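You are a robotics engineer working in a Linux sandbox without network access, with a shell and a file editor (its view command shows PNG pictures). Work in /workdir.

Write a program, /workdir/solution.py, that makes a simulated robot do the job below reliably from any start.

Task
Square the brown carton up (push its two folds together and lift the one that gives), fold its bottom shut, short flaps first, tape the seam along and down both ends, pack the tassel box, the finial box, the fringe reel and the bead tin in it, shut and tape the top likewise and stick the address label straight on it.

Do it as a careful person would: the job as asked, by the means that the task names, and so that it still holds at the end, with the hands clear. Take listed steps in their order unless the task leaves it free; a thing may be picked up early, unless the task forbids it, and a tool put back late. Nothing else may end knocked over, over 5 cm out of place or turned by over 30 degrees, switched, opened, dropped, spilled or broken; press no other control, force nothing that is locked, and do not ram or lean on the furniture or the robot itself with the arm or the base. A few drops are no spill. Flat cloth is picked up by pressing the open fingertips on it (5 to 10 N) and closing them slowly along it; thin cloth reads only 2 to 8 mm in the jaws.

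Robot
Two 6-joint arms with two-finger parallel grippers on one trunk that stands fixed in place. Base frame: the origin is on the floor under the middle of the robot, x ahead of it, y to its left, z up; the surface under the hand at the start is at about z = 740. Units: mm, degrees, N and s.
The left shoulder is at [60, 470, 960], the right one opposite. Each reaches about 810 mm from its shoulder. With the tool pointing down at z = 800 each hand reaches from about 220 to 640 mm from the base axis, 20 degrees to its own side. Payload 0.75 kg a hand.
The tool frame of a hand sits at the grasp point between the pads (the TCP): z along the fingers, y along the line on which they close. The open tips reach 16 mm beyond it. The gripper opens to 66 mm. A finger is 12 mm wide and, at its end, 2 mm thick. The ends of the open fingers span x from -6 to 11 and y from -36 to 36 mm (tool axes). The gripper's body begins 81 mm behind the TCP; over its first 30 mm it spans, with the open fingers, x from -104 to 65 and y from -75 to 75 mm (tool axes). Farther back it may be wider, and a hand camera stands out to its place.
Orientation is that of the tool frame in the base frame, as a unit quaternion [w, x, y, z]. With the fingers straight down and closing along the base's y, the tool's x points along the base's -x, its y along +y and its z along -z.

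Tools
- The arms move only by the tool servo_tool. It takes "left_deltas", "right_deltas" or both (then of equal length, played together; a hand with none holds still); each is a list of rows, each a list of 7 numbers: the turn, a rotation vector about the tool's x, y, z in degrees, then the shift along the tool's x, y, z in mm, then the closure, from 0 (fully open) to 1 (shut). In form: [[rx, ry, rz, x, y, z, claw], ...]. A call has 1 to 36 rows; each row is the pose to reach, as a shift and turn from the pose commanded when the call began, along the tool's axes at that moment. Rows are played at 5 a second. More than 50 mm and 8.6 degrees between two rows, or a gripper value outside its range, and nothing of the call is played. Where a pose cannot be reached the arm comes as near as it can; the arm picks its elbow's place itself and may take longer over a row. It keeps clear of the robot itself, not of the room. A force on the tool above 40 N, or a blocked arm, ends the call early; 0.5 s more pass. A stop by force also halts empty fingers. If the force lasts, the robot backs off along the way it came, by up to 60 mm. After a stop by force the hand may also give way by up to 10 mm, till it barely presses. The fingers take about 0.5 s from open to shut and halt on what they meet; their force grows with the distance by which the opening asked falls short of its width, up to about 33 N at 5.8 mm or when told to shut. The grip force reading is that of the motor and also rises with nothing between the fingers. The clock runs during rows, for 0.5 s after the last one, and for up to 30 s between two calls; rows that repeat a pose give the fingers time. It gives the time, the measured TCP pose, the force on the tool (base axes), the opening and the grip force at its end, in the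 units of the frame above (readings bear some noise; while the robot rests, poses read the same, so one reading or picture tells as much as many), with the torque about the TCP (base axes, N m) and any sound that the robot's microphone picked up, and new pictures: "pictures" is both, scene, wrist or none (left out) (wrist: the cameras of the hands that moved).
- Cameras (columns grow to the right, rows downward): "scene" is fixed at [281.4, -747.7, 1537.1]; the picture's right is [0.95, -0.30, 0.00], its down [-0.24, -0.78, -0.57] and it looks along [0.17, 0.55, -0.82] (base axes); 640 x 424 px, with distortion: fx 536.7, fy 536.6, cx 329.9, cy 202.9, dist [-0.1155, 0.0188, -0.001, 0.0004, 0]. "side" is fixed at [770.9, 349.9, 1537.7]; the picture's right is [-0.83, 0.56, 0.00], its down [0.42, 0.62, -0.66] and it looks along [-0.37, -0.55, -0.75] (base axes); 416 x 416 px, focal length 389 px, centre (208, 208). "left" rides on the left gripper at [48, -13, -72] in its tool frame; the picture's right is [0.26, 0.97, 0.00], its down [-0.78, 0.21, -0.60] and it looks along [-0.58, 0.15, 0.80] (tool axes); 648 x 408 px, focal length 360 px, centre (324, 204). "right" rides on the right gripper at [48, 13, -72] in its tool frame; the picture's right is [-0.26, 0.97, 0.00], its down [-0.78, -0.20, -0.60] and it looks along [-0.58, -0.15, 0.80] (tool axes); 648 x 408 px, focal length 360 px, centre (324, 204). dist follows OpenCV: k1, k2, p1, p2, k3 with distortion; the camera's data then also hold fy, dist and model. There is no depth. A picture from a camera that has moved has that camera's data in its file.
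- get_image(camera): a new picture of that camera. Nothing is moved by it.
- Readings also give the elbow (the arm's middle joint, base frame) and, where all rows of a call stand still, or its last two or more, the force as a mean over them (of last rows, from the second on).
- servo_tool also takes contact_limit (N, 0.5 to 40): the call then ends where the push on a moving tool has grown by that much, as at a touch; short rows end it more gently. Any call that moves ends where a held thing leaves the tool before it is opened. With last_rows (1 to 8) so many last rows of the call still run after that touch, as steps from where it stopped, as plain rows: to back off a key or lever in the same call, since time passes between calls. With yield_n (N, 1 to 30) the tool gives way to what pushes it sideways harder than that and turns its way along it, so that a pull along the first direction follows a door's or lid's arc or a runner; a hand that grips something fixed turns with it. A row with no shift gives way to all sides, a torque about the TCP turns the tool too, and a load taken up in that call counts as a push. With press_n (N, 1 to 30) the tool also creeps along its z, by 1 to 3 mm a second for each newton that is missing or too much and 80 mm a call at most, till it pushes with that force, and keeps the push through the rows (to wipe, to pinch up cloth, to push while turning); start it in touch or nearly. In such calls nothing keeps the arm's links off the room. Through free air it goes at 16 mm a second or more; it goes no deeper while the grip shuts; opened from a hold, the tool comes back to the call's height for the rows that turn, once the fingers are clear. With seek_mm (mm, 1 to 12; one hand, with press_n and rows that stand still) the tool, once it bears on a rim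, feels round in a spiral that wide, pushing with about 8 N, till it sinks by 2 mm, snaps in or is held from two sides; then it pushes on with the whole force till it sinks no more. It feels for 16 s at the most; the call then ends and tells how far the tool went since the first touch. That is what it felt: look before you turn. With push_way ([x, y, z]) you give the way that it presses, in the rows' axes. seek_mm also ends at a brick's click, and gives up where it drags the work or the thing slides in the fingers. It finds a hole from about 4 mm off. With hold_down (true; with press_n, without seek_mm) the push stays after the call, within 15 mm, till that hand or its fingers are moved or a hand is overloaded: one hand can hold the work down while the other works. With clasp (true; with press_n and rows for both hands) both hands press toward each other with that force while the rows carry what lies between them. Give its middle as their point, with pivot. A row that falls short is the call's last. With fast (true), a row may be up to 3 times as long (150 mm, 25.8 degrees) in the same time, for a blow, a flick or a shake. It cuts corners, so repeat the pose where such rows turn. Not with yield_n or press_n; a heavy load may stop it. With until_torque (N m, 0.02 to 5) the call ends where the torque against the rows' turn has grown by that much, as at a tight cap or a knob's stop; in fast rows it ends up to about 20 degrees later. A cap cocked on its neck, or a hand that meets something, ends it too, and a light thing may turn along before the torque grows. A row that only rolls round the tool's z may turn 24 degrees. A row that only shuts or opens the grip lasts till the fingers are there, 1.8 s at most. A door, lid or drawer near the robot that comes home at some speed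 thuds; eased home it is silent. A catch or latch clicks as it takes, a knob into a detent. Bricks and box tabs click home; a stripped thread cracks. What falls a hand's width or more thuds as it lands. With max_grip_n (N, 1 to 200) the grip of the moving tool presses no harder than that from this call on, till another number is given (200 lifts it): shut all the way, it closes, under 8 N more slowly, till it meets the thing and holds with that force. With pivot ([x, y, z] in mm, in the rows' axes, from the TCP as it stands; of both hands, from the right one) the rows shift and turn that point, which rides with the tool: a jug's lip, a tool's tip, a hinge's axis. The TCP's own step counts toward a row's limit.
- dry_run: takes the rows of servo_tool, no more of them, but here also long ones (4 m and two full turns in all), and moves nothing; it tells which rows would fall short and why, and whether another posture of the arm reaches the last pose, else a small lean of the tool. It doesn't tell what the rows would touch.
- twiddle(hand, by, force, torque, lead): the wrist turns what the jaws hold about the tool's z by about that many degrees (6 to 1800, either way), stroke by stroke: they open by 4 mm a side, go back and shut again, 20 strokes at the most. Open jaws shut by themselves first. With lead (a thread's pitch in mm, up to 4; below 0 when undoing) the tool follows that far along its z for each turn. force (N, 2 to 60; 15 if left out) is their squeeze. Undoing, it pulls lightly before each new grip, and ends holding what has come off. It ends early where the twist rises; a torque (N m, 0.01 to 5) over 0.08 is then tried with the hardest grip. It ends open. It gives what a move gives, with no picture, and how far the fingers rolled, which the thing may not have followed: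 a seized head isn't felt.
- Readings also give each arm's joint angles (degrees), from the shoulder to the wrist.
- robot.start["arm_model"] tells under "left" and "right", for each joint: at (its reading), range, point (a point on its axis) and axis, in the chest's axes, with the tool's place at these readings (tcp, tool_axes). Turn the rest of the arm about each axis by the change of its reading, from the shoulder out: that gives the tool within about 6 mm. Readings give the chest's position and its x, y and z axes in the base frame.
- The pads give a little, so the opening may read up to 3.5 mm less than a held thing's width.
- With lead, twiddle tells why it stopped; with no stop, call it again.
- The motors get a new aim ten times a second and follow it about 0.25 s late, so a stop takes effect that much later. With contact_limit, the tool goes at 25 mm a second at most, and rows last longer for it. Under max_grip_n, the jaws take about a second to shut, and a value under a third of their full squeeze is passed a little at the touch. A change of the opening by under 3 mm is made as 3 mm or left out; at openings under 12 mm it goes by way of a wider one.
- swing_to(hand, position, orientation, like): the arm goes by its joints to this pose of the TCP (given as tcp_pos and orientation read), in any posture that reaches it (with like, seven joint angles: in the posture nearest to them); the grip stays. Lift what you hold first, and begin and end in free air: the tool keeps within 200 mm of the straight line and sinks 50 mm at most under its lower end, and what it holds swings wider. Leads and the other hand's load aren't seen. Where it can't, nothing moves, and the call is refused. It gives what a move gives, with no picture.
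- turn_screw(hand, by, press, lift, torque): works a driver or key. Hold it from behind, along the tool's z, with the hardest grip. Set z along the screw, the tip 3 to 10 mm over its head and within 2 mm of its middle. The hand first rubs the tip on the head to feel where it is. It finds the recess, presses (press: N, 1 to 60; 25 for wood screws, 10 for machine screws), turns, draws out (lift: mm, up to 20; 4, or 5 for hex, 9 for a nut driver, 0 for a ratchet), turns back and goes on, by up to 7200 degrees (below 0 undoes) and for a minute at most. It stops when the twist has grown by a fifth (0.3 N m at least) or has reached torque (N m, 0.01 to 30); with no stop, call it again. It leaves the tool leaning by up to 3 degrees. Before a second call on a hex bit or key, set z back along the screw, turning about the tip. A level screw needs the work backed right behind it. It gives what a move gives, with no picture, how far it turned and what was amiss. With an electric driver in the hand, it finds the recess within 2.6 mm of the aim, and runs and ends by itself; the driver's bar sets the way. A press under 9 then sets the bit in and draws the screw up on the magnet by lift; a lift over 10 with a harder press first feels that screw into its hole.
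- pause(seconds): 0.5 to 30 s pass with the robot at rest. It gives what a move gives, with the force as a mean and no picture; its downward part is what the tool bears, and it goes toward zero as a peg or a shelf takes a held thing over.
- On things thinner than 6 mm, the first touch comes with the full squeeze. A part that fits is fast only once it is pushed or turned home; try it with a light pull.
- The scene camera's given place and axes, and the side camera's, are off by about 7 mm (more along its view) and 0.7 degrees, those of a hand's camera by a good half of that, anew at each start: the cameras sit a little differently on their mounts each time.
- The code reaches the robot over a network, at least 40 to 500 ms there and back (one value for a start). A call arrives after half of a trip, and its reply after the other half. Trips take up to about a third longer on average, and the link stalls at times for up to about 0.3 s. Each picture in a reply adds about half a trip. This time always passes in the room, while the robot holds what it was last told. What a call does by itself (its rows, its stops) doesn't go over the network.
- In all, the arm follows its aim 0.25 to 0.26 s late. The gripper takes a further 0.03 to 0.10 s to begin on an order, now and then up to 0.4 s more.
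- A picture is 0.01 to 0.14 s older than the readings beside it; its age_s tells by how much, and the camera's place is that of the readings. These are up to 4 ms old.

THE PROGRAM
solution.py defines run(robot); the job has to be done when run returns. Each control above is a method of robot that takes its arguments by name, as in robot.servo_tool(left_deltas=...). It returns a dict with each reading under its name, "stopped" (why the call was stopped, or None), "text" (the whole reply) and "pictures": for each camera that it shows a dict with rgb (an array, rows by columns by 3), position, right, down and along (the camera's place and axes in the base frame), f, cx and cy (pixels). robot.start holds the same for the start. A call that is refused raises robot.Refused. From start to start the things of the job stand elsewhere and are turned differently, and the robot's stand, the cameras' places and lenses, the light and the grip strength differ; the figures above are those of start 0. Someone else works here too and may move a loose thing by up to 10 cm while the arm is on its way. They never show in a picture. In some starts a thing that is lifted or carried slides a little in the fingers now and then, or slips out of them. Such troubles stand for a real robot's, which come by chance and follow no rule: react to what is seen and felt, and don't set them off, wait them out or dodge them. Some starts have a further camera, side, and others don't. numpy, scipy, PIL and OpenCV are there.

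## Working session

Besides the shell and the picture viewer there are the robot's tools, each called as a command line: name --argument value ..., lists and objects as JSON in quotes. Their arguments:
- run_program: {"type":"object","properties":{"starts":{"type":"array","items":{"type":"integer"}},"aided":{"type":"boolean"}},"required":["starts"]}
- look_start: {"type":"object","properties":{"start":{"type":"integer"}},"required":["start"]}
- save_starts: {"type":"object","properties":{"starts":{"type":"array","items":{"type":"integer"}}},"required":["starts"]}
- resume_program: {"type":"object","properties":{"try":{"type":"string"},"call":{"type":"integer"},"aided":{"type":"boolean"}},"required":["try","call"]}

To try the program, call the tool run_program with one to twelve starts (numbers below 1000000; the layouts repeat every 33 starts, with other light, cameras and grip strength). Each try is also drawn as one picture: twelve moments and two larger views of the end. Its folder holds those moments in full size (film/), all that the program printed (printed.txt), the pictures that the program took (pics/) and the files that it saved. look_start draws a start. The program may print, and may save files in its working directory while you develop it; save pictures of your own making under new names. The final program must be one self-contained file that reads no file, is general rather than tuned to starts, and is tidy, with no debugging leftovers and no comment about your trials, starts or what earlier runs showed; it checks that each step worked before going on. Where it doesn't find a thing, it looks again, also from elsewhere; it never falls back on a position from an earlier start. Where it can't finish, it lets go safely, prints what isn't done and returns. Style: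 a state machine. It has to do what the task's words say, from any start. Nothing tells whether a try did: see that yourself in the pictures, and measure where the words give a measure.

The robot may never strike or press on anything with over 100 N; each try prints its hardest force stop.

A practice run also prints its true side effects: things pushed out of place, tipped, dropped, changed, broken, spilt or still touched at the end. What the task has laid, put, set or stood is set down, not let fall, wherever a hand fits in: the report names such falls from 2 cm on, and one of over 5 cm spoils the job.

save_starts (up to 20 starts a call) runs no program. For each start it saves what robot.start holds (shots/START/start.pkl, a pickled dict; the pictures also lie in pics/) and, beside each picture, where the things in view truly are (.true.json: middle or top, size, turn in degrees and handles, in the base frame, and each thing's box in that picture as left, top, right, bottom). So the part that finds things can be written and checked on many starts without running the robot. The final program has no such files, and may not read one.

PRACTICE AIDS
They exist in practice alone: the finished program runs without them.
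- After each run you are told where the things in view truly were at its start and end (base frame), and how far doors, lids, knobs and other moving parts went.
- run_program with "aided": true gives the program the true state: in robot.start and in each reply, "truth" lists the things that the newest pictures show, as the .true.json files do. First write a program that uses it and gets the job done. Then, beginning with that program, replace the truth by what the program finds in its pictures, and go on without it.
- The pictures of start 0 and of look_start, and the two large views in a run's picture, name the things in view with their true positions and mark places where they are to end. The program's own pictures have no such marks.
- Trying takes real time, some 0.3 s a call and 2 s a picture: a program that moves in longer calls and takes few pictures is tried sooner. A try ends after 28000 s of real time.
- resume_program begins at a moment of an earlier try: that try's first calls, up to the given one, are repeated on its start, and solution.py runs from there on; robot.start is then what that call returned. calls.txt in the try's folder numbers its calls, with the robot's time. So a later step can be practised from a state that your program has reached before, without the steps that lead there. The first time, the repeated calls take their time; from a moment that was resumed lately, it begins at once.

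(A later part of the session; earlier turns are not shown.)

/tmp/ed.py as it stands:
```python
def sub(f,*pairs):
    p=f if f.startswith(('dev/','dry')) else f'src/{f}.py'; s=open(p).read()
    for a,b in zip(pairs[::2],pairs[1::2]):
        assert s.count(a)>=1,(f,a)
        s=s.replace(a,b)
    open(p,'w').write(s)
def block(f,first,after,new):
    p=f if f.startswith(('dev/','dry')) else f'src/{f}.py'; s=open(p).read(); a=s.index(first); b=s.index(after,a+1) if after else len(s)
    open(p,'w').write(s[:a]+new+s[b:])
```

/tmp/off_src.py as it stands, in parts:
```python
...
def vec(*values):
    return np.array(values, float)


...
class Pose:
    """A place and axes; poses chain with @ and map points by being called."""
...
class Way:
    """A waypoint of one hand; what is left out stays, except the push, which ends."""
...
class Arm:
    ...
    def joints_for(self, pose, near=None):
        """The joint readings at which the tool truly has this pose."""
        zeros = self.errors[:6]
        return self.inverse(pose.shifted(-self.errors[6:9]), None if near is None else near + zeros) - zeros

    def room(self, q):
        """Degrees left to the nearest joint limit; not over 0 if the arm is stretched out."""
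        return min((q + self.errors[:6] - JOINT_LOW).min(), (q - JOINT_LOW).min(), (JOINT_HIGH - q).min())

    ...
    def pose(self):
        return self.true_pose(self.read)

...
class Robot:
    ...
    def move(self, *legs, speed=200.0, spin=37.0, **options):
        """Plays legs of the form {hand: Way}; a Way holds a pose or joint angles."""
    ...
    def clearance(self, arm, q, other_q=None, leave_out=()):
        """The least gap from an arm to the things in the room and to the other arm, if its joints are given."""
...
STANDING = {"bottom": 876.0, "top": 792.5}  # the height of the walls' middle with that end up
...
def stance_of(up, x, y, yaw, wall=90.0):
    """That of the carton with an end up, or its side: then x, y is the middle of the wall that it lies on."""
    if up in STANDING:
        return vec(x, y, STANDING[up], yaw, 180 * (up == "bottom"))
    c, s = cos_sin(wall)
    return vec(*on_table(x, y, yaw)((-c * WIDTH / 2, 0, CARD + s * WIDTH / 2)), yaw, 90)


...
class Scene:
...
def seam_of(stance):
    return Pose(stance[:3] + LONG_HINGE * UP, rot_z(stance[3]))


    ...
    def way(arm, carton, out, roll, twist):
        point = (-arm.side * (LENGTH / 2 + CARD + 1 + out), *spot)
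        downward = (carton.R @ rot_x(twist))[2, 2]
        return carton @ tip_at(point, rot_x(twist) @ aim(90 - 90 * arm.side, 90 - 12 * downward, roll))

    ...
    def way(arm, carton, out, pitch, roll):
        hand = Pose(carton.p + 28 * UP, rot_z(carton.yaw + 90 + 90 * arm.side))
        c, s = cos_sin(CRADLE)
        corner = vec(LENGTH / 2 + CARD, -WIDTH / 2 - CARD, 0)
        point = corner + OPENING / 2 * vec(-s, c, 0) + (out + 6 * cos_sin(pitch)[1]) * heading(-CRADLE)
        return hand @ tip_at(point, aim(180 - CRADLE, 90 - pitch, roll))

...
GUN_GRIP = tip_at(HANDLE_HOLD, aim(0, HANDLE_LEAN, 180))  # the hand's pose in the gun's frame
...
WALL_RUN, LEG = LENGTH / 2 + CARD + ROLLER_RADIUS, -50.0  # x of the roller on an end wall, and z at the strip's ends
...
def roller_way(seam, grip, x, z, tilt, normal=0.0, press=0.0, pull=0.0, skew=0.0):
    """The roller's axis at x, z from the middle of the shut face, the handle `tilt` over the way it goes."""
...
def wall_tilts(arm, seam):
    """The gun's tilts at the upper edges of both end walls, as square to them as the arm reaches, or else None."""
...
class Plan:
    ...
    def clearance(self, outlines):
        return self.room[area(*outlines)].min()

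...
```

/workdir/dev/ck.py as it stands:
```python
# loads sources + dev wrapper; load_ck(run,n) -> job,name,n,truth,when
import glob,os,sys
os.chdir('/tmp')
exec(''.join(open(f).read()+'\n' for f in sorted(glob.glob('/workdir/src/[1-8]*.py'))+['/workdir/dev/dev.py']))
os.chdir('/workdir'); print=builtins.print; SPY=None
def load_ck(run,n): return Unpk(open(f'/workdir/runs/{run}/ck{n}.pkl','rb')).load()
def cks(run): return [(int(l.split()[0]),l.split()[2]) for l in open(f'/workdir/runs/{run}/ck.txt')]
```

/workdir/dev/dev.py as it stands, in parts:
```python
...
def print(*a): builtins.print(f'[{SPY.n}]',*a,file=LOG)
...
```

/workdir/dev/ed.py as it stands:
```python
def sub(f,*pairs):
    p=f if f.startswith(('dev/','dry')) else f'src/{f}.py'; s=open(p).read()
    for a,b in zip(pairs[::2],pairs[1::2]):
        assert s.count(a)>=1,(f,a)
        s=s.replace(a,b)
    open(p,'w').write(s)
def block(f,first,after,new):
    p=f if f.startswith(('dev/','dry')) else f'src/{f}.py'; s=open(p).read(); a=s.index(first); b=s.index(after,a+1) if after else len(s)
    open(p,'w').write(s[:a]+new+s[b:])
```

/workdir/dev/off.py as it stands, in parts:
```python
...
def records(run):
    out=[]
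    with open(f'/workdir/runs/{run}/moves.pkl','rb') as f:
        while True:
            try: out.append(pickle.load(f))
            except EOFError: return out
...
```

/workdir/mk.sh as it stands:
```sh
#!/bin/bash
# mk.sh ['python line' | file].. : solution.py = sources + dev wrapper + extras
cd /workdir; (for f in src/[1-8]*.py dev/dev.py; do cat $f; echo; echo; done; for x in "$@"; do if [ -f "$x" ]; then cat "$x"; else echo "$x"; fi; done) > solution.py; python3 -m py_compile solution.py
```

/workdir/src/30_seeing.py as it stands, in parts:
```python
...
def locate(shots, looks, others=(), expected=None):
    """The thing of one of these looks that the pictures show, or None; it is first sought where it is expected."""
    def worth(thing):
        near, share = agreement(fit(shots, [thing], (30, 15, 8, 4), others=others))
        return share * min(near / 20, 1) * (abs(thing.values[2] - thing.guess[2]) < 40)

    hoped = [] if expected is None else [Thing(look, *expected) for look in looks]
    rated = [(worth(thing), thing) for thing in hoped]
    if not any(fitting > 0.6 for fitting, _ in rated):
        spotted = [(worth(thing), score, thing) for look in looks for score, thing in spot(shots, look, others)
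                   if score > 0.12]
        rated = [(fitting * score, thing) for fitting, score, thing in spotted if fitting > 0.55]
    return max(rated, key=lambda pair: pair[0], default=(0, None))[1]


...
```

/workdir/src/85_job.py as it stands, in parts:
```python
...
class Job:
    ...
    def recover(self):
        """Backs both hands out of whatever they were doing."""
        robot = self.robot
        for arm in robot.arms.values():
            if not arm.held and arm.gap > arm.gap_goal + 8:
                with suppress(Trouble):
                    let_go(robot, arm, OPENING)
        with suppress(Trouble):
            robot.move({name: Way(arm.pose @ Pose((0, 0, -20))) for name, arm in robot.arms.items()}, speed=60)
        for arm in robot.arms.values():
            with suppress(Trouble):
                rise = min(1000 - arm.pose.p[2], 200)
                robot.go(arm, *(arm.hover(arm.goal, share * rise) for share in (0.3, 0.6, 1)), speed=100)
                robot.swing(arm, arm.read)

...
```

```bash
cd /workdir && grep -h "tape$" runs/087_start127/ck.txt; grep "see carton" runs/087_start127/log.txt | sed -n '5,10p;20,28p' | cut -c1-120; cat src/80_places.py; cat > /tmp/c.py <<'EOF'
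exec(open('/workdir/dev/off.py').read())
for run in ('087_start127','087_start130','087_start118'):
  for r in records(run):
    if r[0]=='move' and r[2][-1:]==('tape_seam',): last=r; 
    elif r[0]=='move' and 'last' in globals() and last: print(run,last[1],last[4]['right']['goal'],prev[4]['right']['goal']); last=None
    if r[0]=='move' and r[2][-1:]==('tape_seam',): prev=globals().get('cur'); cur=r
EOF
python3 /tmp/c.py
```

```text
111 282.8 tape
154 394.4 check_tape
263 662.5 tape
308 774.9 check_tape
[94]    see carton [369.1 -79.6 107.2  90.    1.4  90.   -0.   90. ] off None cpu0.2 ? None
[103]    see carton [ 367.7 -131.   130.9   92.8   -0.8   90.     1.7   90. ] off None cpu0.1 ? None
[115]    see carton [ 376.  -141.3  134.1   87.6   89.4   90.    90.    88.8] off None cpu0.2 ? None
[115]    see carton [ 376.  -141.3  134.1   87.6   89.4   90.    90.    88.7] off None cpu0.1 ? None
[158]    see carton [ 378.3 -137.5  134.4   87.8   91.1   89.9   87.3   90.2] off None cpu0.2 ? None
[158]    see carton [ 378.3 -137.5  134.4   87.8   91.1   89.9   87.4   90.2] off None cpu0.1 ? None
[224]    see carton [356.8 -71.  123.2  92.4   1.8   0.    0.   -0. ] off None cpu0.1 ? None
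[237]    see carton [356.8 -70.8 123.   92.4   1.5  -0.    0.   -0.1] off None cpu0.1 ? None
[244]    see carton [357.1 -69.9 123.3  92.4   0.5  90.2   2.3  90.4] off None cpu0.1 ? None
[253]    see carton [ 368.7 -131.   130.3   92.2    1.    90.3    1.    90.1] off None cpu0.1 ? None
[269]    see carton [ 371.7 -134.7  132.1   91.7   90.3   90.    90.    89.2] off None cpu0.2 ? None
[269]    see carton [ 371.7 -134.7  132.    91.6   90.4   90.    90.    89.2] off None cpu0.1 ? None
[311]    see carton [ 371.3 -134.3  132.2   91.9   91.    90.2   91.4   90. ] off None cpu0.2 ? None
[311]    see carton [ 371.3 -134.3  132.2   92.    91.    90.2   91.4   90. ] off None cpu0.1 ? None
[337]    see carton [ 371.5 -134.   132.1   91.9   90.1   90.1   87.5   90. ] off None cpu0.1 ? None
# ---------------------------------------------------------------- where the work is done
# A place is x, y and yaw. A zone is a patch of the table in the frame of a place.

STANDING_PLACE = vec(368, -82, 105)  # near enough for the left hand to bend a short flap in
PACKING_PLACE = vec(360, -72, 122)  # near enough for it to reach the floor
FOLD_DRIFT = vec(9, -10, 5)  # by which folding the long flaps shifts the carton


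def zone(x, y, length, width):
    return block((x, y, 0), (length, width, 0))


FOOT = zone(0, 0, LENGTH + 2 * CARD, WIDTH + 2 * CARD)
FLAT_FOOT = zone((LENGTH - FLAT_LENGTH) / 2, 0, FLAT_LENGTH, 2 * (LONG_HINGE + FLAP))
OPENING_ZONES = (FLAT_FOOT, zone(145, 0, 50, 272), zone(200, 10, 165, 80), zone(-315, 0, 50, 40))
STOP_CAMERA_ZONE = zone(195, -55, 50, 100)
TURNING_ZONES = (zone(0, 0, 247, 250), zone(0, 0, 600, 110))
CLOSING_ZONES = (FOOT, zone(195, -118, 110, 90), zone(-195, 118, 110, 90))
PACKING_ZONE = zone(0, 0, 247 + 110, 177 + 110)


def area(*outlines):
    """The cells of the map that lie within convex outlines."""
    return covered(MAP.shape[:2], [(points[:, :2] - MAP[0, 0, :2]) / CELL for points in outlines])


def zones_at(place, *zones):
    return [on_table(*place)(patch) for patch in zones]


def swept(patch, places):
    """The outlines that a zone sweeps on its way from place to place."""
    return [np.vstack([on_table(*place)(patch) for place in np.linspace(a, b, 4)]) for a, b in zip(places, places[1:])]


def room_round(taken):
    """How far each cell lies from those that are taken; below 0 within them."""
    outside, inside = (cv2.distanceTransform(np.uint8(mask), cv2.DIST_L2, 5) for mask in (~taken, taken))
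    return CELL * (outside - inside)


def table_in(shots, things):
    """The cells of the map that belong to the table's top."""
    _, share = tint_maps(shots, TABLE, ("table",), things)
    patches = cv2.morphologyEx(np.uint8(share > 0.6), cv2.MORPH_OPEN, np.ones((7, 7), np.uint8))
    _, labels = cv2.connectedComponents(patches)
    sizes = np.bincount(labels.ravel())
    return area(MAP[(labels > 0) & (sizes[labels] > sizes[1:].max() / 5)])


class Plan:
    """Places for the carton that keep it and the hands off the things that stay."""

    def __init__(self, scene):
        self.scene = scene
        edges = [scene.robot.things[name].distance(MAP.reshape(-1, 3) + (TABLE + 70) * UP) < 0
                 for name in ("platform", "leaflet")]
        standing = area(*scene["label"].parts(), *scene["tape gun"].parts())
        self.room = room_round(standing | np.any(edges, axis=0).reshape(standing.shape))
        self.closing = self.choose((382, -152, 130), (372, 382, 392), range(-172, -131, 5), CLOSING_ZONES)
        self.turning = self.choose((388, -150, 100), (368, 378, 388, 400), range(-240, -89, 10), TURNING_ZONES)
        self.opening = scene["carton"].values[:3].copy()
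        self.drag = []

    def clearance(self, outlines):
        return self.room[area(*outlines)].min()

    def choose(self, wish, xs, ys, zones):
        def worth(place):
            return min(self.clearance(zones_at(place, *zones)), 20) - np.linalg.norm(place - wish) / 12

        return max((vec(x, y, wish[2]) for x, y in product(xs, ys)), key=worth)

    def choose_opening(self):
        """Where the flat carton is squared up, and the places on its way there."""
        def worth(place):
            reach = robot.left.room(robot.left.joints_for(stop_way(on_table(*place)).pose))
            free = self.clearance(zones_at(place, *OPENING_ZONES, STOP_CAMERA_ZONE))
            return min(free, 3 * (reach - 14), 440 - place[0], place[1] + 260, -40 - place[1], 20)

        def merit(corner):
            pinned = best_pin(robot, (corner, best), GOODS)[0] if abs(best[2] - now[2]) > 3 else 0
            length = np.linalg.norm(np.diff((now, corner, best), axis=0)[:, :2], axis=1).sum()
            free = [min(self.clearance(swept(FLAT_FOOT, leg)), 10) for leg in ((now, corner), (corner, best))]
            return sum(free) + 3 * min(pinned, 9) - length / 50 - np.linalg.norm(corner - now) / 500

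        robot, now = self.scene.robot, self.scene["carton"].values[:3].copy()
        places = product(range(370, 421, 10), range(-250, -49, 10), (now[2], 88, 96, 104))
        best = max((vec(*place) for place in places),
                   key=lambda place: worth(place) - np.linalg.norm((place - now) * (1, 1, 8)) / 100)
        self.opening, self.drag = now, []
        if worth(now) < worth(best) - 12:
            shares = product(np.linspace(0, 1, 5), np.linspace(0, 1.25, 6), (0,))
            self.opening, self.drag = best, [max((now + share * (best - now) for share in shares), key=merit), best]

    def claimed(self):
        """The cells that the carton and the hands on it will need."""
        stops = (self.opening, STANDING_PLACE, self.closing, self.turning, PACKING_PLACE, self.closing)
        return area(*swept(FLAT_FOOT, (self.scene["carton"].values[:3], *self.drag)),
                    *zones_at(self.opening, *OPENING_ZONES), *zones_at(self.turning, *TURNING_ZONES[1:]),
                    *swept(FOOT, stops), *zones_at(PACKING_PLACE, PACKING_ZONE))

    def in_the_way(self):
        """The goods that lie where the work will be, from left to right."""
        claimed = self.claimed()
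        names = [name for name in GOODS if name in self.scene.things and claimed[area(*self.scene[name].parts())].any()]
        return sorted(names, key=lambda name: -self.scene[name].values[1])

    def parking(self, hold, start, table):
        """A free place for a good that is held, within the left hand's easy reach and with room for the fingers."""
        robot, arm, (length, width, _) = self.scene.robot, hold.arm, GOODS[hold.name]
        things = area(*(part for thing in self.scene.others(hold.name) for part in thing.parts()))
        rooms = [room_round(things) - 12, room_round(~table) - 5, self.room - 25]
        if arm is robot.left:
            rooms.append(room_round(self.claimed()) + 5)
        near, far, off = (np.linalg.norm(MAP[..., :2] - point[:2], axis=2)
                          for point in (robot.left.shoulder, arm.shoulder, start))
        outward = np.degrees(np.arctan2(MAP[..., 1] - arm.shoulder[1], MAP[..., 0] - arm.shoulder[0]))
        options = []
        for yaw in range(-90, 90, 15):
            foot = covered((49, 49), [on_table(0, 0, yaw)(zone(0, 0, *size))[:, :2] / CELL + 24
                                      for size in ((0.9 * length, width), (20, width + 25))])
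            worth = np.min([cv2.erode(np.float32(np.min(rooms, axis=0)), np.uint8(foot)),
                            near - 230, 570 - near, 590 - far, MAP[..., 0] - 285], axis=0)
            worth = np.minimum(worth, 15) - off / 60 - np.abs(wrap(yaw - outward, 180)) / 20
            for _ in range(3):
                _, most, _, (column, row) = cv2.minMaxLoc(worth)
                cv2.circle(worth, (column, row), int(40 / CELL), -1e3, -1)
                options.append((most, on_table(*MAP[row, column, :2], yaw)))
        options = sorted(options, key=lambda option: -option[0])[:24]
        return max(options, key=lambda option: option[0] + 2 * min(hold.ease(hold.best_turn(option[1])), 3))[1]
087_start127 147 [42.5  4.3 51.8 -1.9 82.5 -1.2] [ 97.1  43.   59.5 -66.6  91.7  36.4]
087_start127 301 [44.6 -3.6 80.1 -5.3 62.5  4.5] [ 95.1  56.8  50.  -65.5  93.   41.6]
087_start130 165 [ 35.6   3.9  53.1   3.6  84.8 -14.2] [ 96.6  33.9  76.3 -67.6  89.4  36.6]
087_start130 317 [40.4 -5.  81.7 -3.  65.2 -4.9] [ 94.5  52.5  58.7 -65.6  94.1  39.5]
087_start118 136 [ 41.9   2.2  58.7 -11.2  81.8  -4.5] [ 98.1  38.   71.4 -78.1  91.   40.3]
087_start118 186 [ 41.8   3.4  57.1 -11.   82.1  -4.7] [ 97.7  38.3  70.9 -78.4  90.5  39.9]
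087_start118 237 [ 42.    5.7  52.9 -11.3  85.9  -4.7] [ 97.5  39.9  67.6 -77.2  92.5  38.2]
087_start118 385 [ 43.8  -3.3  82.3 -13.3  63.7  -1.1] [ 96.9  52.   62.1 -77.   92.1  45.7]
```

```bash
cd /workdir && cat > /tmp/c.py <<'EOF'
exec(open('/workdir/dev/ck.py').read())
np.set_printoptions(precision=0,suppress=True,linewidth=200)
job,*_=load_ck('087_start127',263); arm=job.robot.right; print(arm.errors)
for end,place in (('bottom',(376,-141,134)),('bottom',(376,-135,134)),('bottom',(372,-130,136)),('bottom',(385,-160,135)),('top',(372,-135,132)),('top',(368,-128,132))):
    seam=seam_of(stance_of(end,*place)); first,last=wall_tilts(arm,seam); print(end,place,first,last)
    if last is None: continue
    e=max(last+2,28); W=[(WALL_RUN,LEG,e),(148,LEG+5,e+4),(164,-20,45),(162,45,55),(90,110,70),(-20,140,85)]
    q=vec(95,50,60,-65,90,40)
    for w in W:
        p=roller_way(seam,GUN_GRIP,*w).pose; q=arm.joints_for(p,q); print('   ',w,p.p,q,round(arm.room(q)))
EOF
python3 /tmp/c.py
```

```text
[ 0.  0.  0. -1.  1. -3.  0.  1.  2.  1. -5. -3.  0. -0. -0.]
bottom (376, -141, 134) 144 18
    (135.5, -50.0, 28) [180.  72. 999.] [ 97.  45.  58. -67.  92.  37.] 25
    (148, -45.0, 32) [ 177.   75. 1014.] [ 97.  43.  56. -65.  91.  36.] 27
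    (164, -20, 45) [ 189.   63. 1068.] [ 94.  33.  57. -57.  88.  37.] 37
    (162, 45, 55) [ 211.   40. 1151.] [ 90.  26.  51. -50.  88.  30.] 38
    (90, 110, 70) [ 295.  -47. 1231.] [ 74.   9.  57. -33.  82.  20.] 44
    (-20, 140, 85) [ 406. -163. 1263.] [42.  2. 58. -2. 77. -1.] 47
bottom (376, -135, 134) 144 18
    (135.5, -50.0, 28) [180.  78. 999.] [ 97.  46.  55. -67.  92.  35.] 24
    (148, -45.0, 32) [ 177.   81. 1014.] [ 97.  45.  53. -65.  92.  35.] 25
    (164, -20, 45) [ 189.   69. 1068.] [ 94.  35.  55. -57.  88.  36.] 35
    (162, 45, 55) [ 211.   46. 1151.] [ 90.  27.  48. -50.  89.  29.] 37
    (90, 110, 70) [ 295.  -41. 1231.] [ 74.  10.  55. -33.  82.  20.] 44
    (-20, 140, 85) [ 406. -157. 1263.] [43.  2. 57. -2. 78. -0.] 45
bottom (372, -130, 136) 144 18
    (135.5, -50.0, 28) [168.  76. 999.] [ 98.  44.  58. -67.  91.  37.] 26
    (148, -45.0, 32) [ 166.   79. 1014.] [ 98.  43.  56. -65.  91.  36.] 27
    (164, -20, 45) [ 178.   67. 1068.] [ 95.  33.  58. -57.  87.  36.] 37
    (162, 45, 55) [ 201.   45. 1151.] [ 91.  26.  51. -50.  88.  29.] 38
    (90, 110, 70) [ 287.  -39. 1231.] [ 75.   9.  56. -32.  81.  19.] 45
    (-20, 140, 85) [ 403. -151. 1263.] [44.  3. 56. -1. 78. -2.] 45
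bottom (385, -160, 135) 144 18
    (135.5, -50.0, 28) [185.  50. 999.] [ 97.  39.  69. -68.  89.  41.] 31
    (148, -45.0, 32) [ 182.   52. 1014.] [ 97.  37.  67. -65.  88.  40.] 33
    (164, -20, 45) [ 194.   40. 1068.] [ 94.  27.  68. -57.  84.  40.] 42
    (162, 45, 55) [ 217.   18. 1151.] [ 90.  19.  61. -50.  85.  32.] 41
    (90, 110, 70) [ 302.  -67. 1231.] [ 72.   4.  63. -32.  79.  18.] 47
    (-20, 140, 85) [ 416. -181. 1263.] [38.  0. 59.  2. 77. -5.] 48
top (372, -135, 132) 144 24
    (135.5, -50.0, 28) [183.  85. 915.] [ 96.  55.  53. -67.  91.  43.] 15
    (148, -45.0, 32) [181.  88. 931.] [ 96.  53.  53. -65.  90.  43.] 17
    (164, -20, 45) [192.  75. 985.] [ 94.  40.  61. -58.  83.  47.] 30
    (162, 45, 55) [ 213.   52. 1067.] [ 90.  28.  63. -51.  81.  42.] 42
    (90, 110, 70) [ 294.  -38. 1147.] [ 75.   6.  77. -37.  69.  33.] 57
    (-20, 140, 85) [ 402. -158. 1180.] [44. -5. 83. -5. 59.  5.] 67
top (368, -128, 132) 144 27
    (135.5, -50.0, 29) [181.  90. 918.] [ 96.  56.  50. -66.  91.  42.] 14
    (148, -45.0, 33) [178.  93. 933.] [ 96.  54.  50. -64.  90.  43.] 16
    (164, -20, 45) [188.  82. 985.] [ 94.  42.  58. -58.  84.  46.] 28
    (162, 45, 55) [ 209.   59. 1067.] [ 91.  30.  61. -51.  82.  42.] 40
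    (90, 110, 70) [ 290.  -31. 1147.] [ 76.   8.  75. -37.  70.  33.] 56
    (-20, 140, 85) [ 398. -151. 1180.] [46. -4. 82. -6. 59.  6.] 67
```

```bash
cd /workdir && cat > /tmp/e.py <<'EOF'
exec(open('dev/ed.py').read())
sub('30_seeing','''        rated = [(fitting * score, thing) for fitting, score, thing in spotted if fitting > 0.55]
''','''        bent = [(fitting, thing) for fitting, thing in rated if fitting > 0.52 and thing.look.up in STANDING]
        rated = [(fitting * score, thing) for fitting, score, thing in spotted if fitting > 0.55] or bent
''','''    """The thing of one of these looks that the pictures show, or None; it is first sought where it is expected."""
''','''    """The thing of one of these looks that the pictures show, or None; it is first sought where it is expected.

    The standing carton may fit a little worse, since the flaps that it stands on give way.
    """
''')
sub('85_job','''        with suppress(Trouble):
            robot.move({name: Way(arm.pose @ Pose((0, 0, -20))) for name, arm in robot.arms.items()}, speed=60)
''','''        with suppress(Trouble):
            at_work = [arm for arm in robot.arms.values() if arm.pose.p[2] < 985 or robot.clearance(arm, arm.read) < 50]
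            robot.move({arm.name: Way(arm.pose @ Pose((0, 0, -20))) for arm in at_work}, speed=60)
''')
EOF
python3 /tmp/e.py; python3 dev/wrap.py; awk 'length>120' src/*.py; echo "087_start129 304" > dev/resume.txt; ./mk.sh "CFG['peek']=False"
```

```text
(no output)
```

resume_program --try "087_start129" --call 304

```text
start 129: the program ran to its end; ended at 951 s after 117 calls; force stops 0; side effects: none; picture: runs/088_start129/film.png
truly, at the start (base frame, mm): brown carton middle [507.0, -44.0, 742.0], turned -97.0 degrees; tassel box middle [316.0, 107.0, 755.0], turned 5.0 degrees; brown carton inside top [462.0, -38.0, 828.0], turned -97.0 degrees; finial box middle [303.0, 250.0, 757.0], turned 81.0 degrees; fringe reel middle [420.0, 164.0, 759.0], turned -91.0 degrees; bead tin middle [430.0, 266.0, 757.0], turned 96.0 degrees; address label middle [525.0, 174.0, 815.0], turned -89.0 degrees; brown carton front bottom flap middle [414.0, -32.0, 742.0], turned to 0.0 degrees (shut 90.0, open 0.0); brown carton left bottom flap middle [422.0, 2.0, 749.0], turned to 0.0 degrees (shut 90.0, open 0.0); brown carton back bottom flap middle [392.0, -200.0, 752.0], turned to 0.0 degrees (shut 90.0, open 0.0); brown carton left wall middle [511.0, -9.0, 749.0], turned to 2.0 degrees (shut 90.0, open 0.0); brown carton right bottom flap middle [392.0, -236.0, 745.0], turned to -0.0 degrees (shut 90.0, open 0.0); brown carton back wall middle [485.0, -212.0, 752.0], turned to 178.0 degrees (shut 90.0, open 0.0); brown carton right wall middle [481.0, -247.0, 745.0], turned to 2.0 degrees (shut 90.0, open 0.0); brown carton left top flap middle [600.0, -20.0, 749.0], turned to 0.0 degrees (shut 90.0, open 0.0); brown carton front top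 flap middle [600.0, -55.0, 742.0], turned to 0.0 degrees (shut 90.0, open 0.0)
truly, at the end (base frame, mm): brown carton middle [447.0, -100.0, 792.0], turned -47.0 degrees; tassel box middle [412.0, -135.0, 762.0], turned -47.0 degrees; brown carton inside top [384.0, -159.0, 748.0], turned -47.0 degrees; finial box middle [355.0, -184.0, 763.0], turned 133.0 degrees; fringe reel middle [420.0, -125.0, 796.0], turned -105.0 degrees; bead tin middle [354.0, -183.0, 797.0], turned 63.0 degrees; address label middle [407.0, -119.0, 845.0], turned -137.0 degrees; brown carton left top flap middle [328.0, -101.0, 838.0], turned to 91.0 degrees (shut 90.0, open 0.0); brown carton right top flap middle [437.0, -214.0, 839.0], turned to 90.0 degrees (shut 90.0, open 0.0); red tape gun middle [445.0, -533.0, 769.0], turned -16.0 degrees; brown carton back top flap middle [349.0, -186.0, 843.0], turned to 90.3 degrees (shut 90.0, open 0.0); brown carton left wall middle [299.0, -69.0, 792.0], turned to 91.3 degrees (shut 90.0, open 0.0); brown carton front top flap middle [416.0, -129.0, 843.0], turned to 90.3 degrees (shut 90.0, open 0.0); label feeder middle [551.0, 174.0, 777.0], turned -89.0 degrees; brown carton right wall middle [466.0, -247.0, 792.0], turned to 91.3 degrees (shut 90.0, open 0.0); brown carton back wall middle [318.0, -216.0, 792.0], turned to 88.7 degrees (shut 90.0, open 0.0)
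truly, parts that move: brown carton front bottom flap turns from 90 (shut) to 0 (open) degrees: 0 at the start, 0 to 90.3 on the way, 90 at the end; brown carton left bottom flap turns from 90 (shut) to 0 (open) degrees: 0 at the start, 0 to 167.5 on the way, 89.7 at the end; brown carton back bottom flap turns from 90 (shut) to 0 (open) degrees: 0 at the start, 0 to 90.3 on the way, 90 at the end; brown carton left wall turns from 90 (shut) to 0 (open) degrees: 2 at the start, 2 to 135 on the way, 91.3 at the end; brown carton right bottom flap turns from 90 (shut) to 0 (open) degrees: -0 at the start, -0 to 159.2 on the way, 89.7 at the end; brown carton back wall turns from 90 (shut) to 0 (open) degrees: 178 at the start, 45 to 178 on the way, 88.7 at the end; brown carton right wall turns from 90 (shut) to 0 (open) degrees: 2 at the start, 2 to 135 on the way, 91.3 at the end; brown carton left top flap turns from 90 (shut) to 0 (open) degrees: 0 at the start, 0 to 167.6 on the way, 91 at the end
```

```bash
cd /workdir; grep -v "'heard" runs/088_start129/log.txt | cut -c1-150 | head -50; : > dev/resume.txt
```

```text
[304] resumed 087_start129 304
[304] == put_gun_back top t=684
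[308]    see tape gun NOT FOUND off None cpu0.7 
[310]    see tape gun NOT FOUND off None cpu0.7 
[312]    see tape gun NOT FOUND off None cpu0.7 
[314]    see tape gun NOT FOUND off None cpu0.7 
[316]    see tape gun [ 416.3 -550.7    3.4] off None cpu0.7 
[320]    see tape gun [ 417.2 -552.8    2.7] off None cpu0.0 
[330]     feel_handle -2.713916963626957
[341] == check_tape top t=763
[344]    see carton [ 384.8 -156.   132.8   91.1   54.3   90.1   53.7   90. ] off None cpu0.2 ? None
[344]     is_shut False
[344]    see carton [ 384.8 -156.   132.7   91.1   54.5   90.1   53.7   90. ] off None cpu0.1 ? None
[344] == fold_long top t=770
[352] == tape top t=795
[356]    see carton [ 385.  -158.7  133.5   91.4   89.1   90.    90.5   88.3] off None cpu0.2 ? None
[356]     is_shut True
[356]    see carton [ 385.  -158.7  133.5   91.4   89.1   90.    90.5   88.2] off None cpu0.1 ? None
[359]    see tape gun [ 439.8 -525.7  -15.5] off None cpu0.0 
[369]     feel_handle -3.070609837031043
[389]     tape_seam True
[389] == put_gun_back top t=877
[396] == check_tape top t=896
[399]    see carton [ 384.6 -156.9  133.5   91.6   89.2   90.    88.8   90.1] off None cpu0.2 ? None
[399]     is_shut True
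[399]    see carton [ 384.6 -156.9  133.5   91.6   89.2   90.    88.8   90.1] off None cpu0.1 ? None
[401]     tape_share 1.0
[401] == peel_label top t=906
[403]    see label [526.8 174.6   1. ] off None cpu0.0 
[408] == lay_label top t=920
[411]     show_label (<<run_path>.Shot object at 0x7f2267a0f890>, np.True_)
[418] == check_label top t=947
[421]    see carton [ 384.5 -157.4  133.8   91.5   88.8   90.    88.9   90. ] off None cpu0.1 ? None
[421] The job is done.
[421] CRASH mands(arms, rows)
  File "solution.py", line 454, in commands
    shift, angle = np.max([before[name][0].apart(after[name][0]) for name in after], axis=0)
                   ~~~~~~^^^^^^^^^^^^^^^^^^^^^^^^^^^^^^^^^^^^^^^^^^^^^^^^^^^^^^^^^^^^^^^^^^^
    return _wrapreduction(a, np.maximum, 'max', axis, None, out,
                          keepdims=keepdims, initial=initial, where=where)
    return ufunc.reduce(obj, axis, dtype, out, **passkwargs)
           ~~~~~~~~~~~~^^^^^^^^^^^^^^^^^^^^^^^^^^^^^^^^^^^^^
ValueError: zero-size array to reduction operation maximum which has no identity
```

run_program --starts '[137,138,139,140,141,142,143,144,145,146,147,148]'

```text
start 137: the program ran to its end; ended at 868 s after 358 calls; force stops 0; side effects: none; picture: runs/089_start137/film.png
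truly, at the start (base frame, mm): brown carton middle [485.0, -165.0, 742.0], turned -90.0 degrees; tassel box middle [337.0, 8.0, 755.0], turned 41.0 degrees; brown carton inside top [440.0, -165.0, 828.0], turned -90.0 degrees; finial box middle [376.0, 153.0, 757.0], turned -154.0 degrees; fringe reel middle [458.0, 59.0, 759.0], turned 89.0 degrees; bead tin middle [528.0, 212.0, 757.0], turned 35.0 degrees; address label middle [590.0, 80.0, 815.0], turned -90.0 degrees; brown carton left bottom flap middle [395.0, -130.0, 749.0], turned to 0.0 degrees (shut 90.0, open 0.0); brown carton front bottom flap middle [391.0, -165.0, 742.0], turned to 0.0 degrees (shut 90.0, open 0.0); brown carton left wall middle [485.0, -130.0, 749.0], turned to 2.0 degrees (shut 90.0, open 0.0); brown carton back bottom flap middle [391.0, -335.0, 752.0], turned to 0.0 degrees (shut 90.0, open 0.0); label feeder middle [616.0, 80.0, 777.0], turned -90.0 degrees; brown carton right bottom flap middle [395.0, -370.0, 745.0], turned to -0.0 degrees (shut 90.0, open 0.0); brown carton left top flap middle [575.0, -130.0, 749.0], turned to 0.0 degrees (shut 90.0, open 0.0); brown carton back wall middle [485.0, -335.0, 752.0], turned to 178.0 degrees (shut 90.0, open 0.0); brown carton front top flap middle [579.0, -165.0, 742.0], turned to 0.0 degrees (shut 90.0, open 0.0)
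truly, at the end (base frame, mm): brown carton middle [457.0, -94.0, 792.0], turned -41.0 degrees; tassel box middle [424.0, -131.0, 762.0], turned 138.0 degrees; brown carton inside top [400.0, -159.0, 748.0], turned -41.0 degrees; finial box middle [372.0, -189.0, 763.0], turned 136.0 degrees; fringe reel middle [430.0, -122.0, 796.0], turned 80.0 degrees; bead tin middle [371.0, -184.0, 797.0], turned 23.0 degrees; address label middle [415.0, -122.0, 845.0], turned -132.0 degrees; brown carton left top flap middle [338.0, -107.0, 838.0], turned to 91.7 degrees (shut 90.0, open 0.0); brown carton back top flap middle [368.0, -189.0, 843.0], turned to 90.3 degrees (shut 90.0, open 0.0); brown carton right top flap middle [458.0, -208.0, 839.0], turned to 90.0 degrees (shut 90.0, open 0.0); brown carton front top flap middle [428.0, -126.0, 843.0], turned to 90.3 degrees (shut 90.0, open 0.0); brown carton left wall middle [306.0, -78.0, 792.0], turned to 91.5 degrees (shut 90.0, open 0.0); brown carton back wall middle [339.0, -222.0, 792.0], turned to 88.5 degrees (shut 90.0, open 0.0); brown carton right wall middle [490.0, -238.0, 792.0], turned to 91.5 degrees (shut 90.0, open 0.0); red tape gun middle [510.0, -585.0, 769.0], turned 4.0 degrees; label feeder middle [616.0, 80.0, 777.0], turned -90.0 degrees
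truly, parts that move: brown carton left bottom flap turns from 90 (shut) to 0 (open) degrees: 0 at the start, 0 to 167.4 on the way, 89.7 at the end; brown carton front bottom flap turns from 90 (shut) to 0 (open) degrees: 0 at the start, 0 to 90.3 on the way, 90 at the end; brown carton left wall turns from 90 (shut) to 0 (open) degrees: 2 at the start, 2 to 135 on the way, 91.5 at the end; brown carton back bottom flap turns from 90 (shut) to 0 (open) degrees: 0 at the start, 0 to 90.3 on the way, 90 at the end; brown carton right bottom flap turns from 90 (shut) to 0 (open) degrees: -0 at the start, -0 to 159 on the way, 89.7 at the end; brown carton left top flap turns from 90 (shut) to 0 (open) degrees: 0 at the start, 0 to 167.4 on the way, 91.7 at the end; brown carton back wall turns from 90 (shut) to 0 (open) degrees: 178 at the start, 45 to 178 on the way, 88.5 at the end; brown carton front top flap turns from 90 (shut) to 0 (open) degrees: 0 at the start, 0 to 90.3 on the way, 90.3 at the end

start 138: the program ran to its end; ended at 825 s after 332 calls; force stops 0; side effects: none; picture: runs/089_start138/film.png
truly, at the start (base frame, mm): brown carton middle [408.0, -126.0, 742.0], turned -73.0 degrees; tassel box middle [350.0, 69.0, 755.0], turned -109.0 degrees; brown carton inside top [366.0, -140.0, 828.0], turned -73.0 degrees; finial box middle [370.0, 190.0, 757.0], turned -118.0 degrees; fringe reel middle [504.0, 56.0, 759.0], turned 79.0 degrees; bead tin middle [479.0, 147.0, 757.0], turned 157.0 degrees; address label middle [617.0, 152.0, 815.0], turned -56.0 degrees; brown carton left wall middle [398.0, -93.0, 749.0], turned to 2.0 degrees (shut 90.0, open 0.0); brown carton left bottom flap middle [312.0, -120.0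, 749.0], turned to 0.0 degrees (shut 90.0, open 0.0); brown carton front bottom flap middle [319.0, -154.0, 742.0], turned to 0.0 degrees (shut 90.0, open 0.0); brown carton left top flap middle [484.0, -66.0, 749.0], turned to 0.0 degrees (shut 90.0, open 0.0); brown carton front top flap middle [498.0, -99.0, 742.0], turned to 0.0 degrees (shut 90.0, open 0.0); brown carton back wall middle [459.0, -289.0, 752.0], turned to 178.0 degrees (shut 90.0, open 0.0); brown carton back bottom flap middle [369.0, -316.0, 752.0], turned to 0.0 degrees (shut 90.0, open 0.0); brown carton right wall middle [469.0, -322.0, 745.0], turned to 2.0 degrees (shut 90.0, open 0.0); brown carton back top flap middle [548.0, -261.0, 752.0], turned to 0.0 degrees (shut 90.0, open 0.0)
truly, at the end (base frame, mm): brown carton middle [457.0, -93.0, 792.0], turned -42.0 degrees; tassel box middle [421.0, -130.0, 762.0], turned -43.0 degrees; finial box middle [372.0, -186.0, 763.0], turned -42.0 degrees; fringe reel middle [429.0, -119.0, 796.0], turned 93.0 degrees; bead tin middle [372.0, -181.0, 797.0], turned 159.0 degrees; address label middle [414.0, -117.0, 845.0], turned -132.0 degrees; brown carton left top flap middle [338.0, -104.0, 838.0], turned to 91.7 degrees (shut 90.0, open 0.0); brown carton right top flap middle [455.0, -208.0, 839.0], turned to 90.0 degrees (shut 90.0, open 0.0); brown carton back top flap middle [365.0, -187.0, 843.0], turned to 90.3 degrees (shut 90.0, open 0.0); brown carton front top flap middle [428.0, -125.0, 843.0], turned to 90.3 degrees (shut 90.0, open 0.0); brown carton left wall middle [306.0, -74.0, 792.0], turned to 91.5 degrees (shut 90.0, open 0.0); brown carton back wall middle [336.0, -219.0, 792.0], turned to 88.5 degrees (shut 90.0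, open 0.0); brown carton right wall middle [486.0, -238.0, 792.0], turned to 91.5 degrees (shut 90.0, open 0.0); label feeder middle [638.0, 167.0, 777.0], turned -56.0 degrees; brown carton left bottom flap middle [338.0, -104.0, 745.0], turned to 89.7 degrees (shut 90.0, open 0.0); red tape gun middle [590.0, -560.0, 769.0], turned -22.0 degrees
truly, parts that move: brown carton left wall turns from 90 (shut) to 0 (open) degrees: 2 at the start, 2 to 135 on the way, 91.5 at the end; brown carton left bottom flap turns from 90 (shut) to 0 (open) degrees: 0 at the start, 0 to 167.6 on the way, 89.7 at the end; brown carton front bottom flap turns from 90 (shut) to 0 (open) degrees: 0 at the start, 0 to 90.3 on the way, 90 at the end; brown carton left top flap turns from 90 (shut) to 0 (open) degrees: 0 at the start, 0 to 167.8 on the way, 91.7 at the end; brown carton front top flap turns from 90 (shut) to 0 (open) degrees: 0 at the start, -0.2 to 90.3 on the way, 90.3 at the end; brown carton back wall turns from 90 (shut) to 0 (open) degrees: 178 at the start, 45 to 178 on the way, 88.5 at the end; brown carton back bottom flap turns from 90 (shut) to 0 (open) degrees: 0 at the start, 0 to 90.3 on the way, 90 at the end; brown carton right wall turns from 90 (shut) to 0 (open) degrees: 2 at the start, 2 to 135 on the way, 91.5 at the end

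start 139: the program ran to its end; ended at 805 s after 331 calls; force stops 0; side effects: none; picture: runs/089_start139/film.png
truly, at the start (base frame, mm): brown carton middle [461.0, -154.0, 742.0], turned -98.0 degrees; tassel box middle [345.0, 42.0, 755.0], turned 170.0 degrees; brown carton inside top [416.0, -148.0, 828.0], turned -98.0 degrees; finial box middle [318.0, 248.0, 757.0], turned 74.0 degrees; fringe reel middle [439.0, 51.0, 759.0], turned 179.0 degrees; bead tin middle [434.0, 249.0, 757.0], turned -46.0 degrees; address label middle [546.0, 135.0, 815.0], turned -65.0 degrees; brown carton back bottom flap middle [345.0, -310.0, 752.0], turned to 0.0 degrees (shut 90.0, open 0.0); brown carton front bottom flap middle [368.0, -142.0, 742.0], turned to 0.0 degrees (shut 90.0, open 0.0); brown carton back wall middle [438.0, -323.0, 752.0], turned to 178.0 degrees (shut 90.0, open 0.0); brown carton left bottom flap middle [376.0, -107.0, 749.0], turned to 0.0 degrees (shut 90.0, open 0.0); brown carton left wall middle [465.0, -119.0, 749.0], turned to 2.0 degrees (shut 90.0, open 0.0); brown carton right bottom flap middle [344.0, -345.0, 745.0], turned to -0.0 degrees (shut 90.0, open 0.0); brown carton right wall middle [433.0, -358.0, 745.0], turned to 2.0 degrees (shut 90.0, open 0.0); brown carton back top flap middle [531.0, -335.0, 752.0], turned to 0.0 degrees (shut 90.0, open 0.0); brown carton front top flap middle [554.0, -167.0, 742.0], turned to 0.0 degrees (shut 90.0, open 0.0)
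truly, at the end (base frame, mm): brown carton middle [445.0, -95.0, 792.0], turned -49.0 degrees; tassel box middle [410.0, -123.0, 762.0], turned 127.0 degrees; brown carton inside top [380.0, -153.0, 748.0], turned -49.0 degrees; finial box middle [349.0, -177.0, 763.0], turned 129.0 degrees; fringe reel middle [412.0, -122.0, 796.0], turned 159.0 degrees; bead tin middle [350.0, -177.0, 797.0], turned -63.0 degrees; address label middle [404.0, -114.0, 845.0], turned -139.0 degrees; brown carton left top flap middle [325.0, -93.0, 838.0], turned to 91.1 degrees (shut 90.0, open 0.0); brown carton right top flap middle [431.0, -210.0, 839.0], turned to 90.0 degrees (shut 90.0, open 0.0); brown carton left wall middle [298.0, -60.0, 792.0], turned to 91.3 degrees (shut 90.0, open 0.0); brown carton back top flap middle [344.0, -179.0, 843.0], turned to 90.2 degrees (shut 90.0, open 0.0); brown carton front top flap middle [412.0, -124.0, 843.0], turned to 90.3 degrees (shut 90.0, open 0.0); red tape gun middle [488.0, -527.0, 769.0], turned -4.0 degrees; label feeder middle [570.0, 146.0, 777.0], turned -65.0 degrees; brown carton right wall middle [459.0, -243.0, 792.0], turned to 91.3 degrees (shut 90.0, open 0.0); brown carton back wall middle [312.0, -207.0, 792.0], turned to 88.7 degrees (shut 90.0, open 0.0)
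truly, parts that move: brown carton back bottom flap turns from 90 (shut) to 0 (open) degrees: 0 at the start, 0 to 90.3 on the way, 90 at the end; brown carton front bottom flap turns from 90 (shut) to 0 (open) degrees: 0 at the start, 0 to 90.3 on the way, 90 at the end; brown carton back wall turns from 90 (shut) to 0 (open) degrees: 178 at the start, 45 to 178 on the way, 88.7 at the end; brown carton left bottom flap turns from 90 (shut) to 0 (open) degrees: 0 at the start, 0 to 167.3 on the way, 89.7 at the end; brown carton left wall turns from 90 (shut) to 0 (open) degrees: 2 at the start, 2 to 135 on the way, 91.3 at the end; brown carton right bottom flap turns from 90 (shut) to 0 (open) degrees: -0 at the start, -0 to 159.1 on the way, 89.7 at the end; brown carton right wall turns from 90 (shut) to 0 (open) degrees: 2 at the start, 2 to 135 on the way, 91.3 at the end; brown carton back top flap turns from 90 (shut) to 0 (open) degrees: 0 at the start, -4.4 to 90.3 on the way, 90.2 at the end

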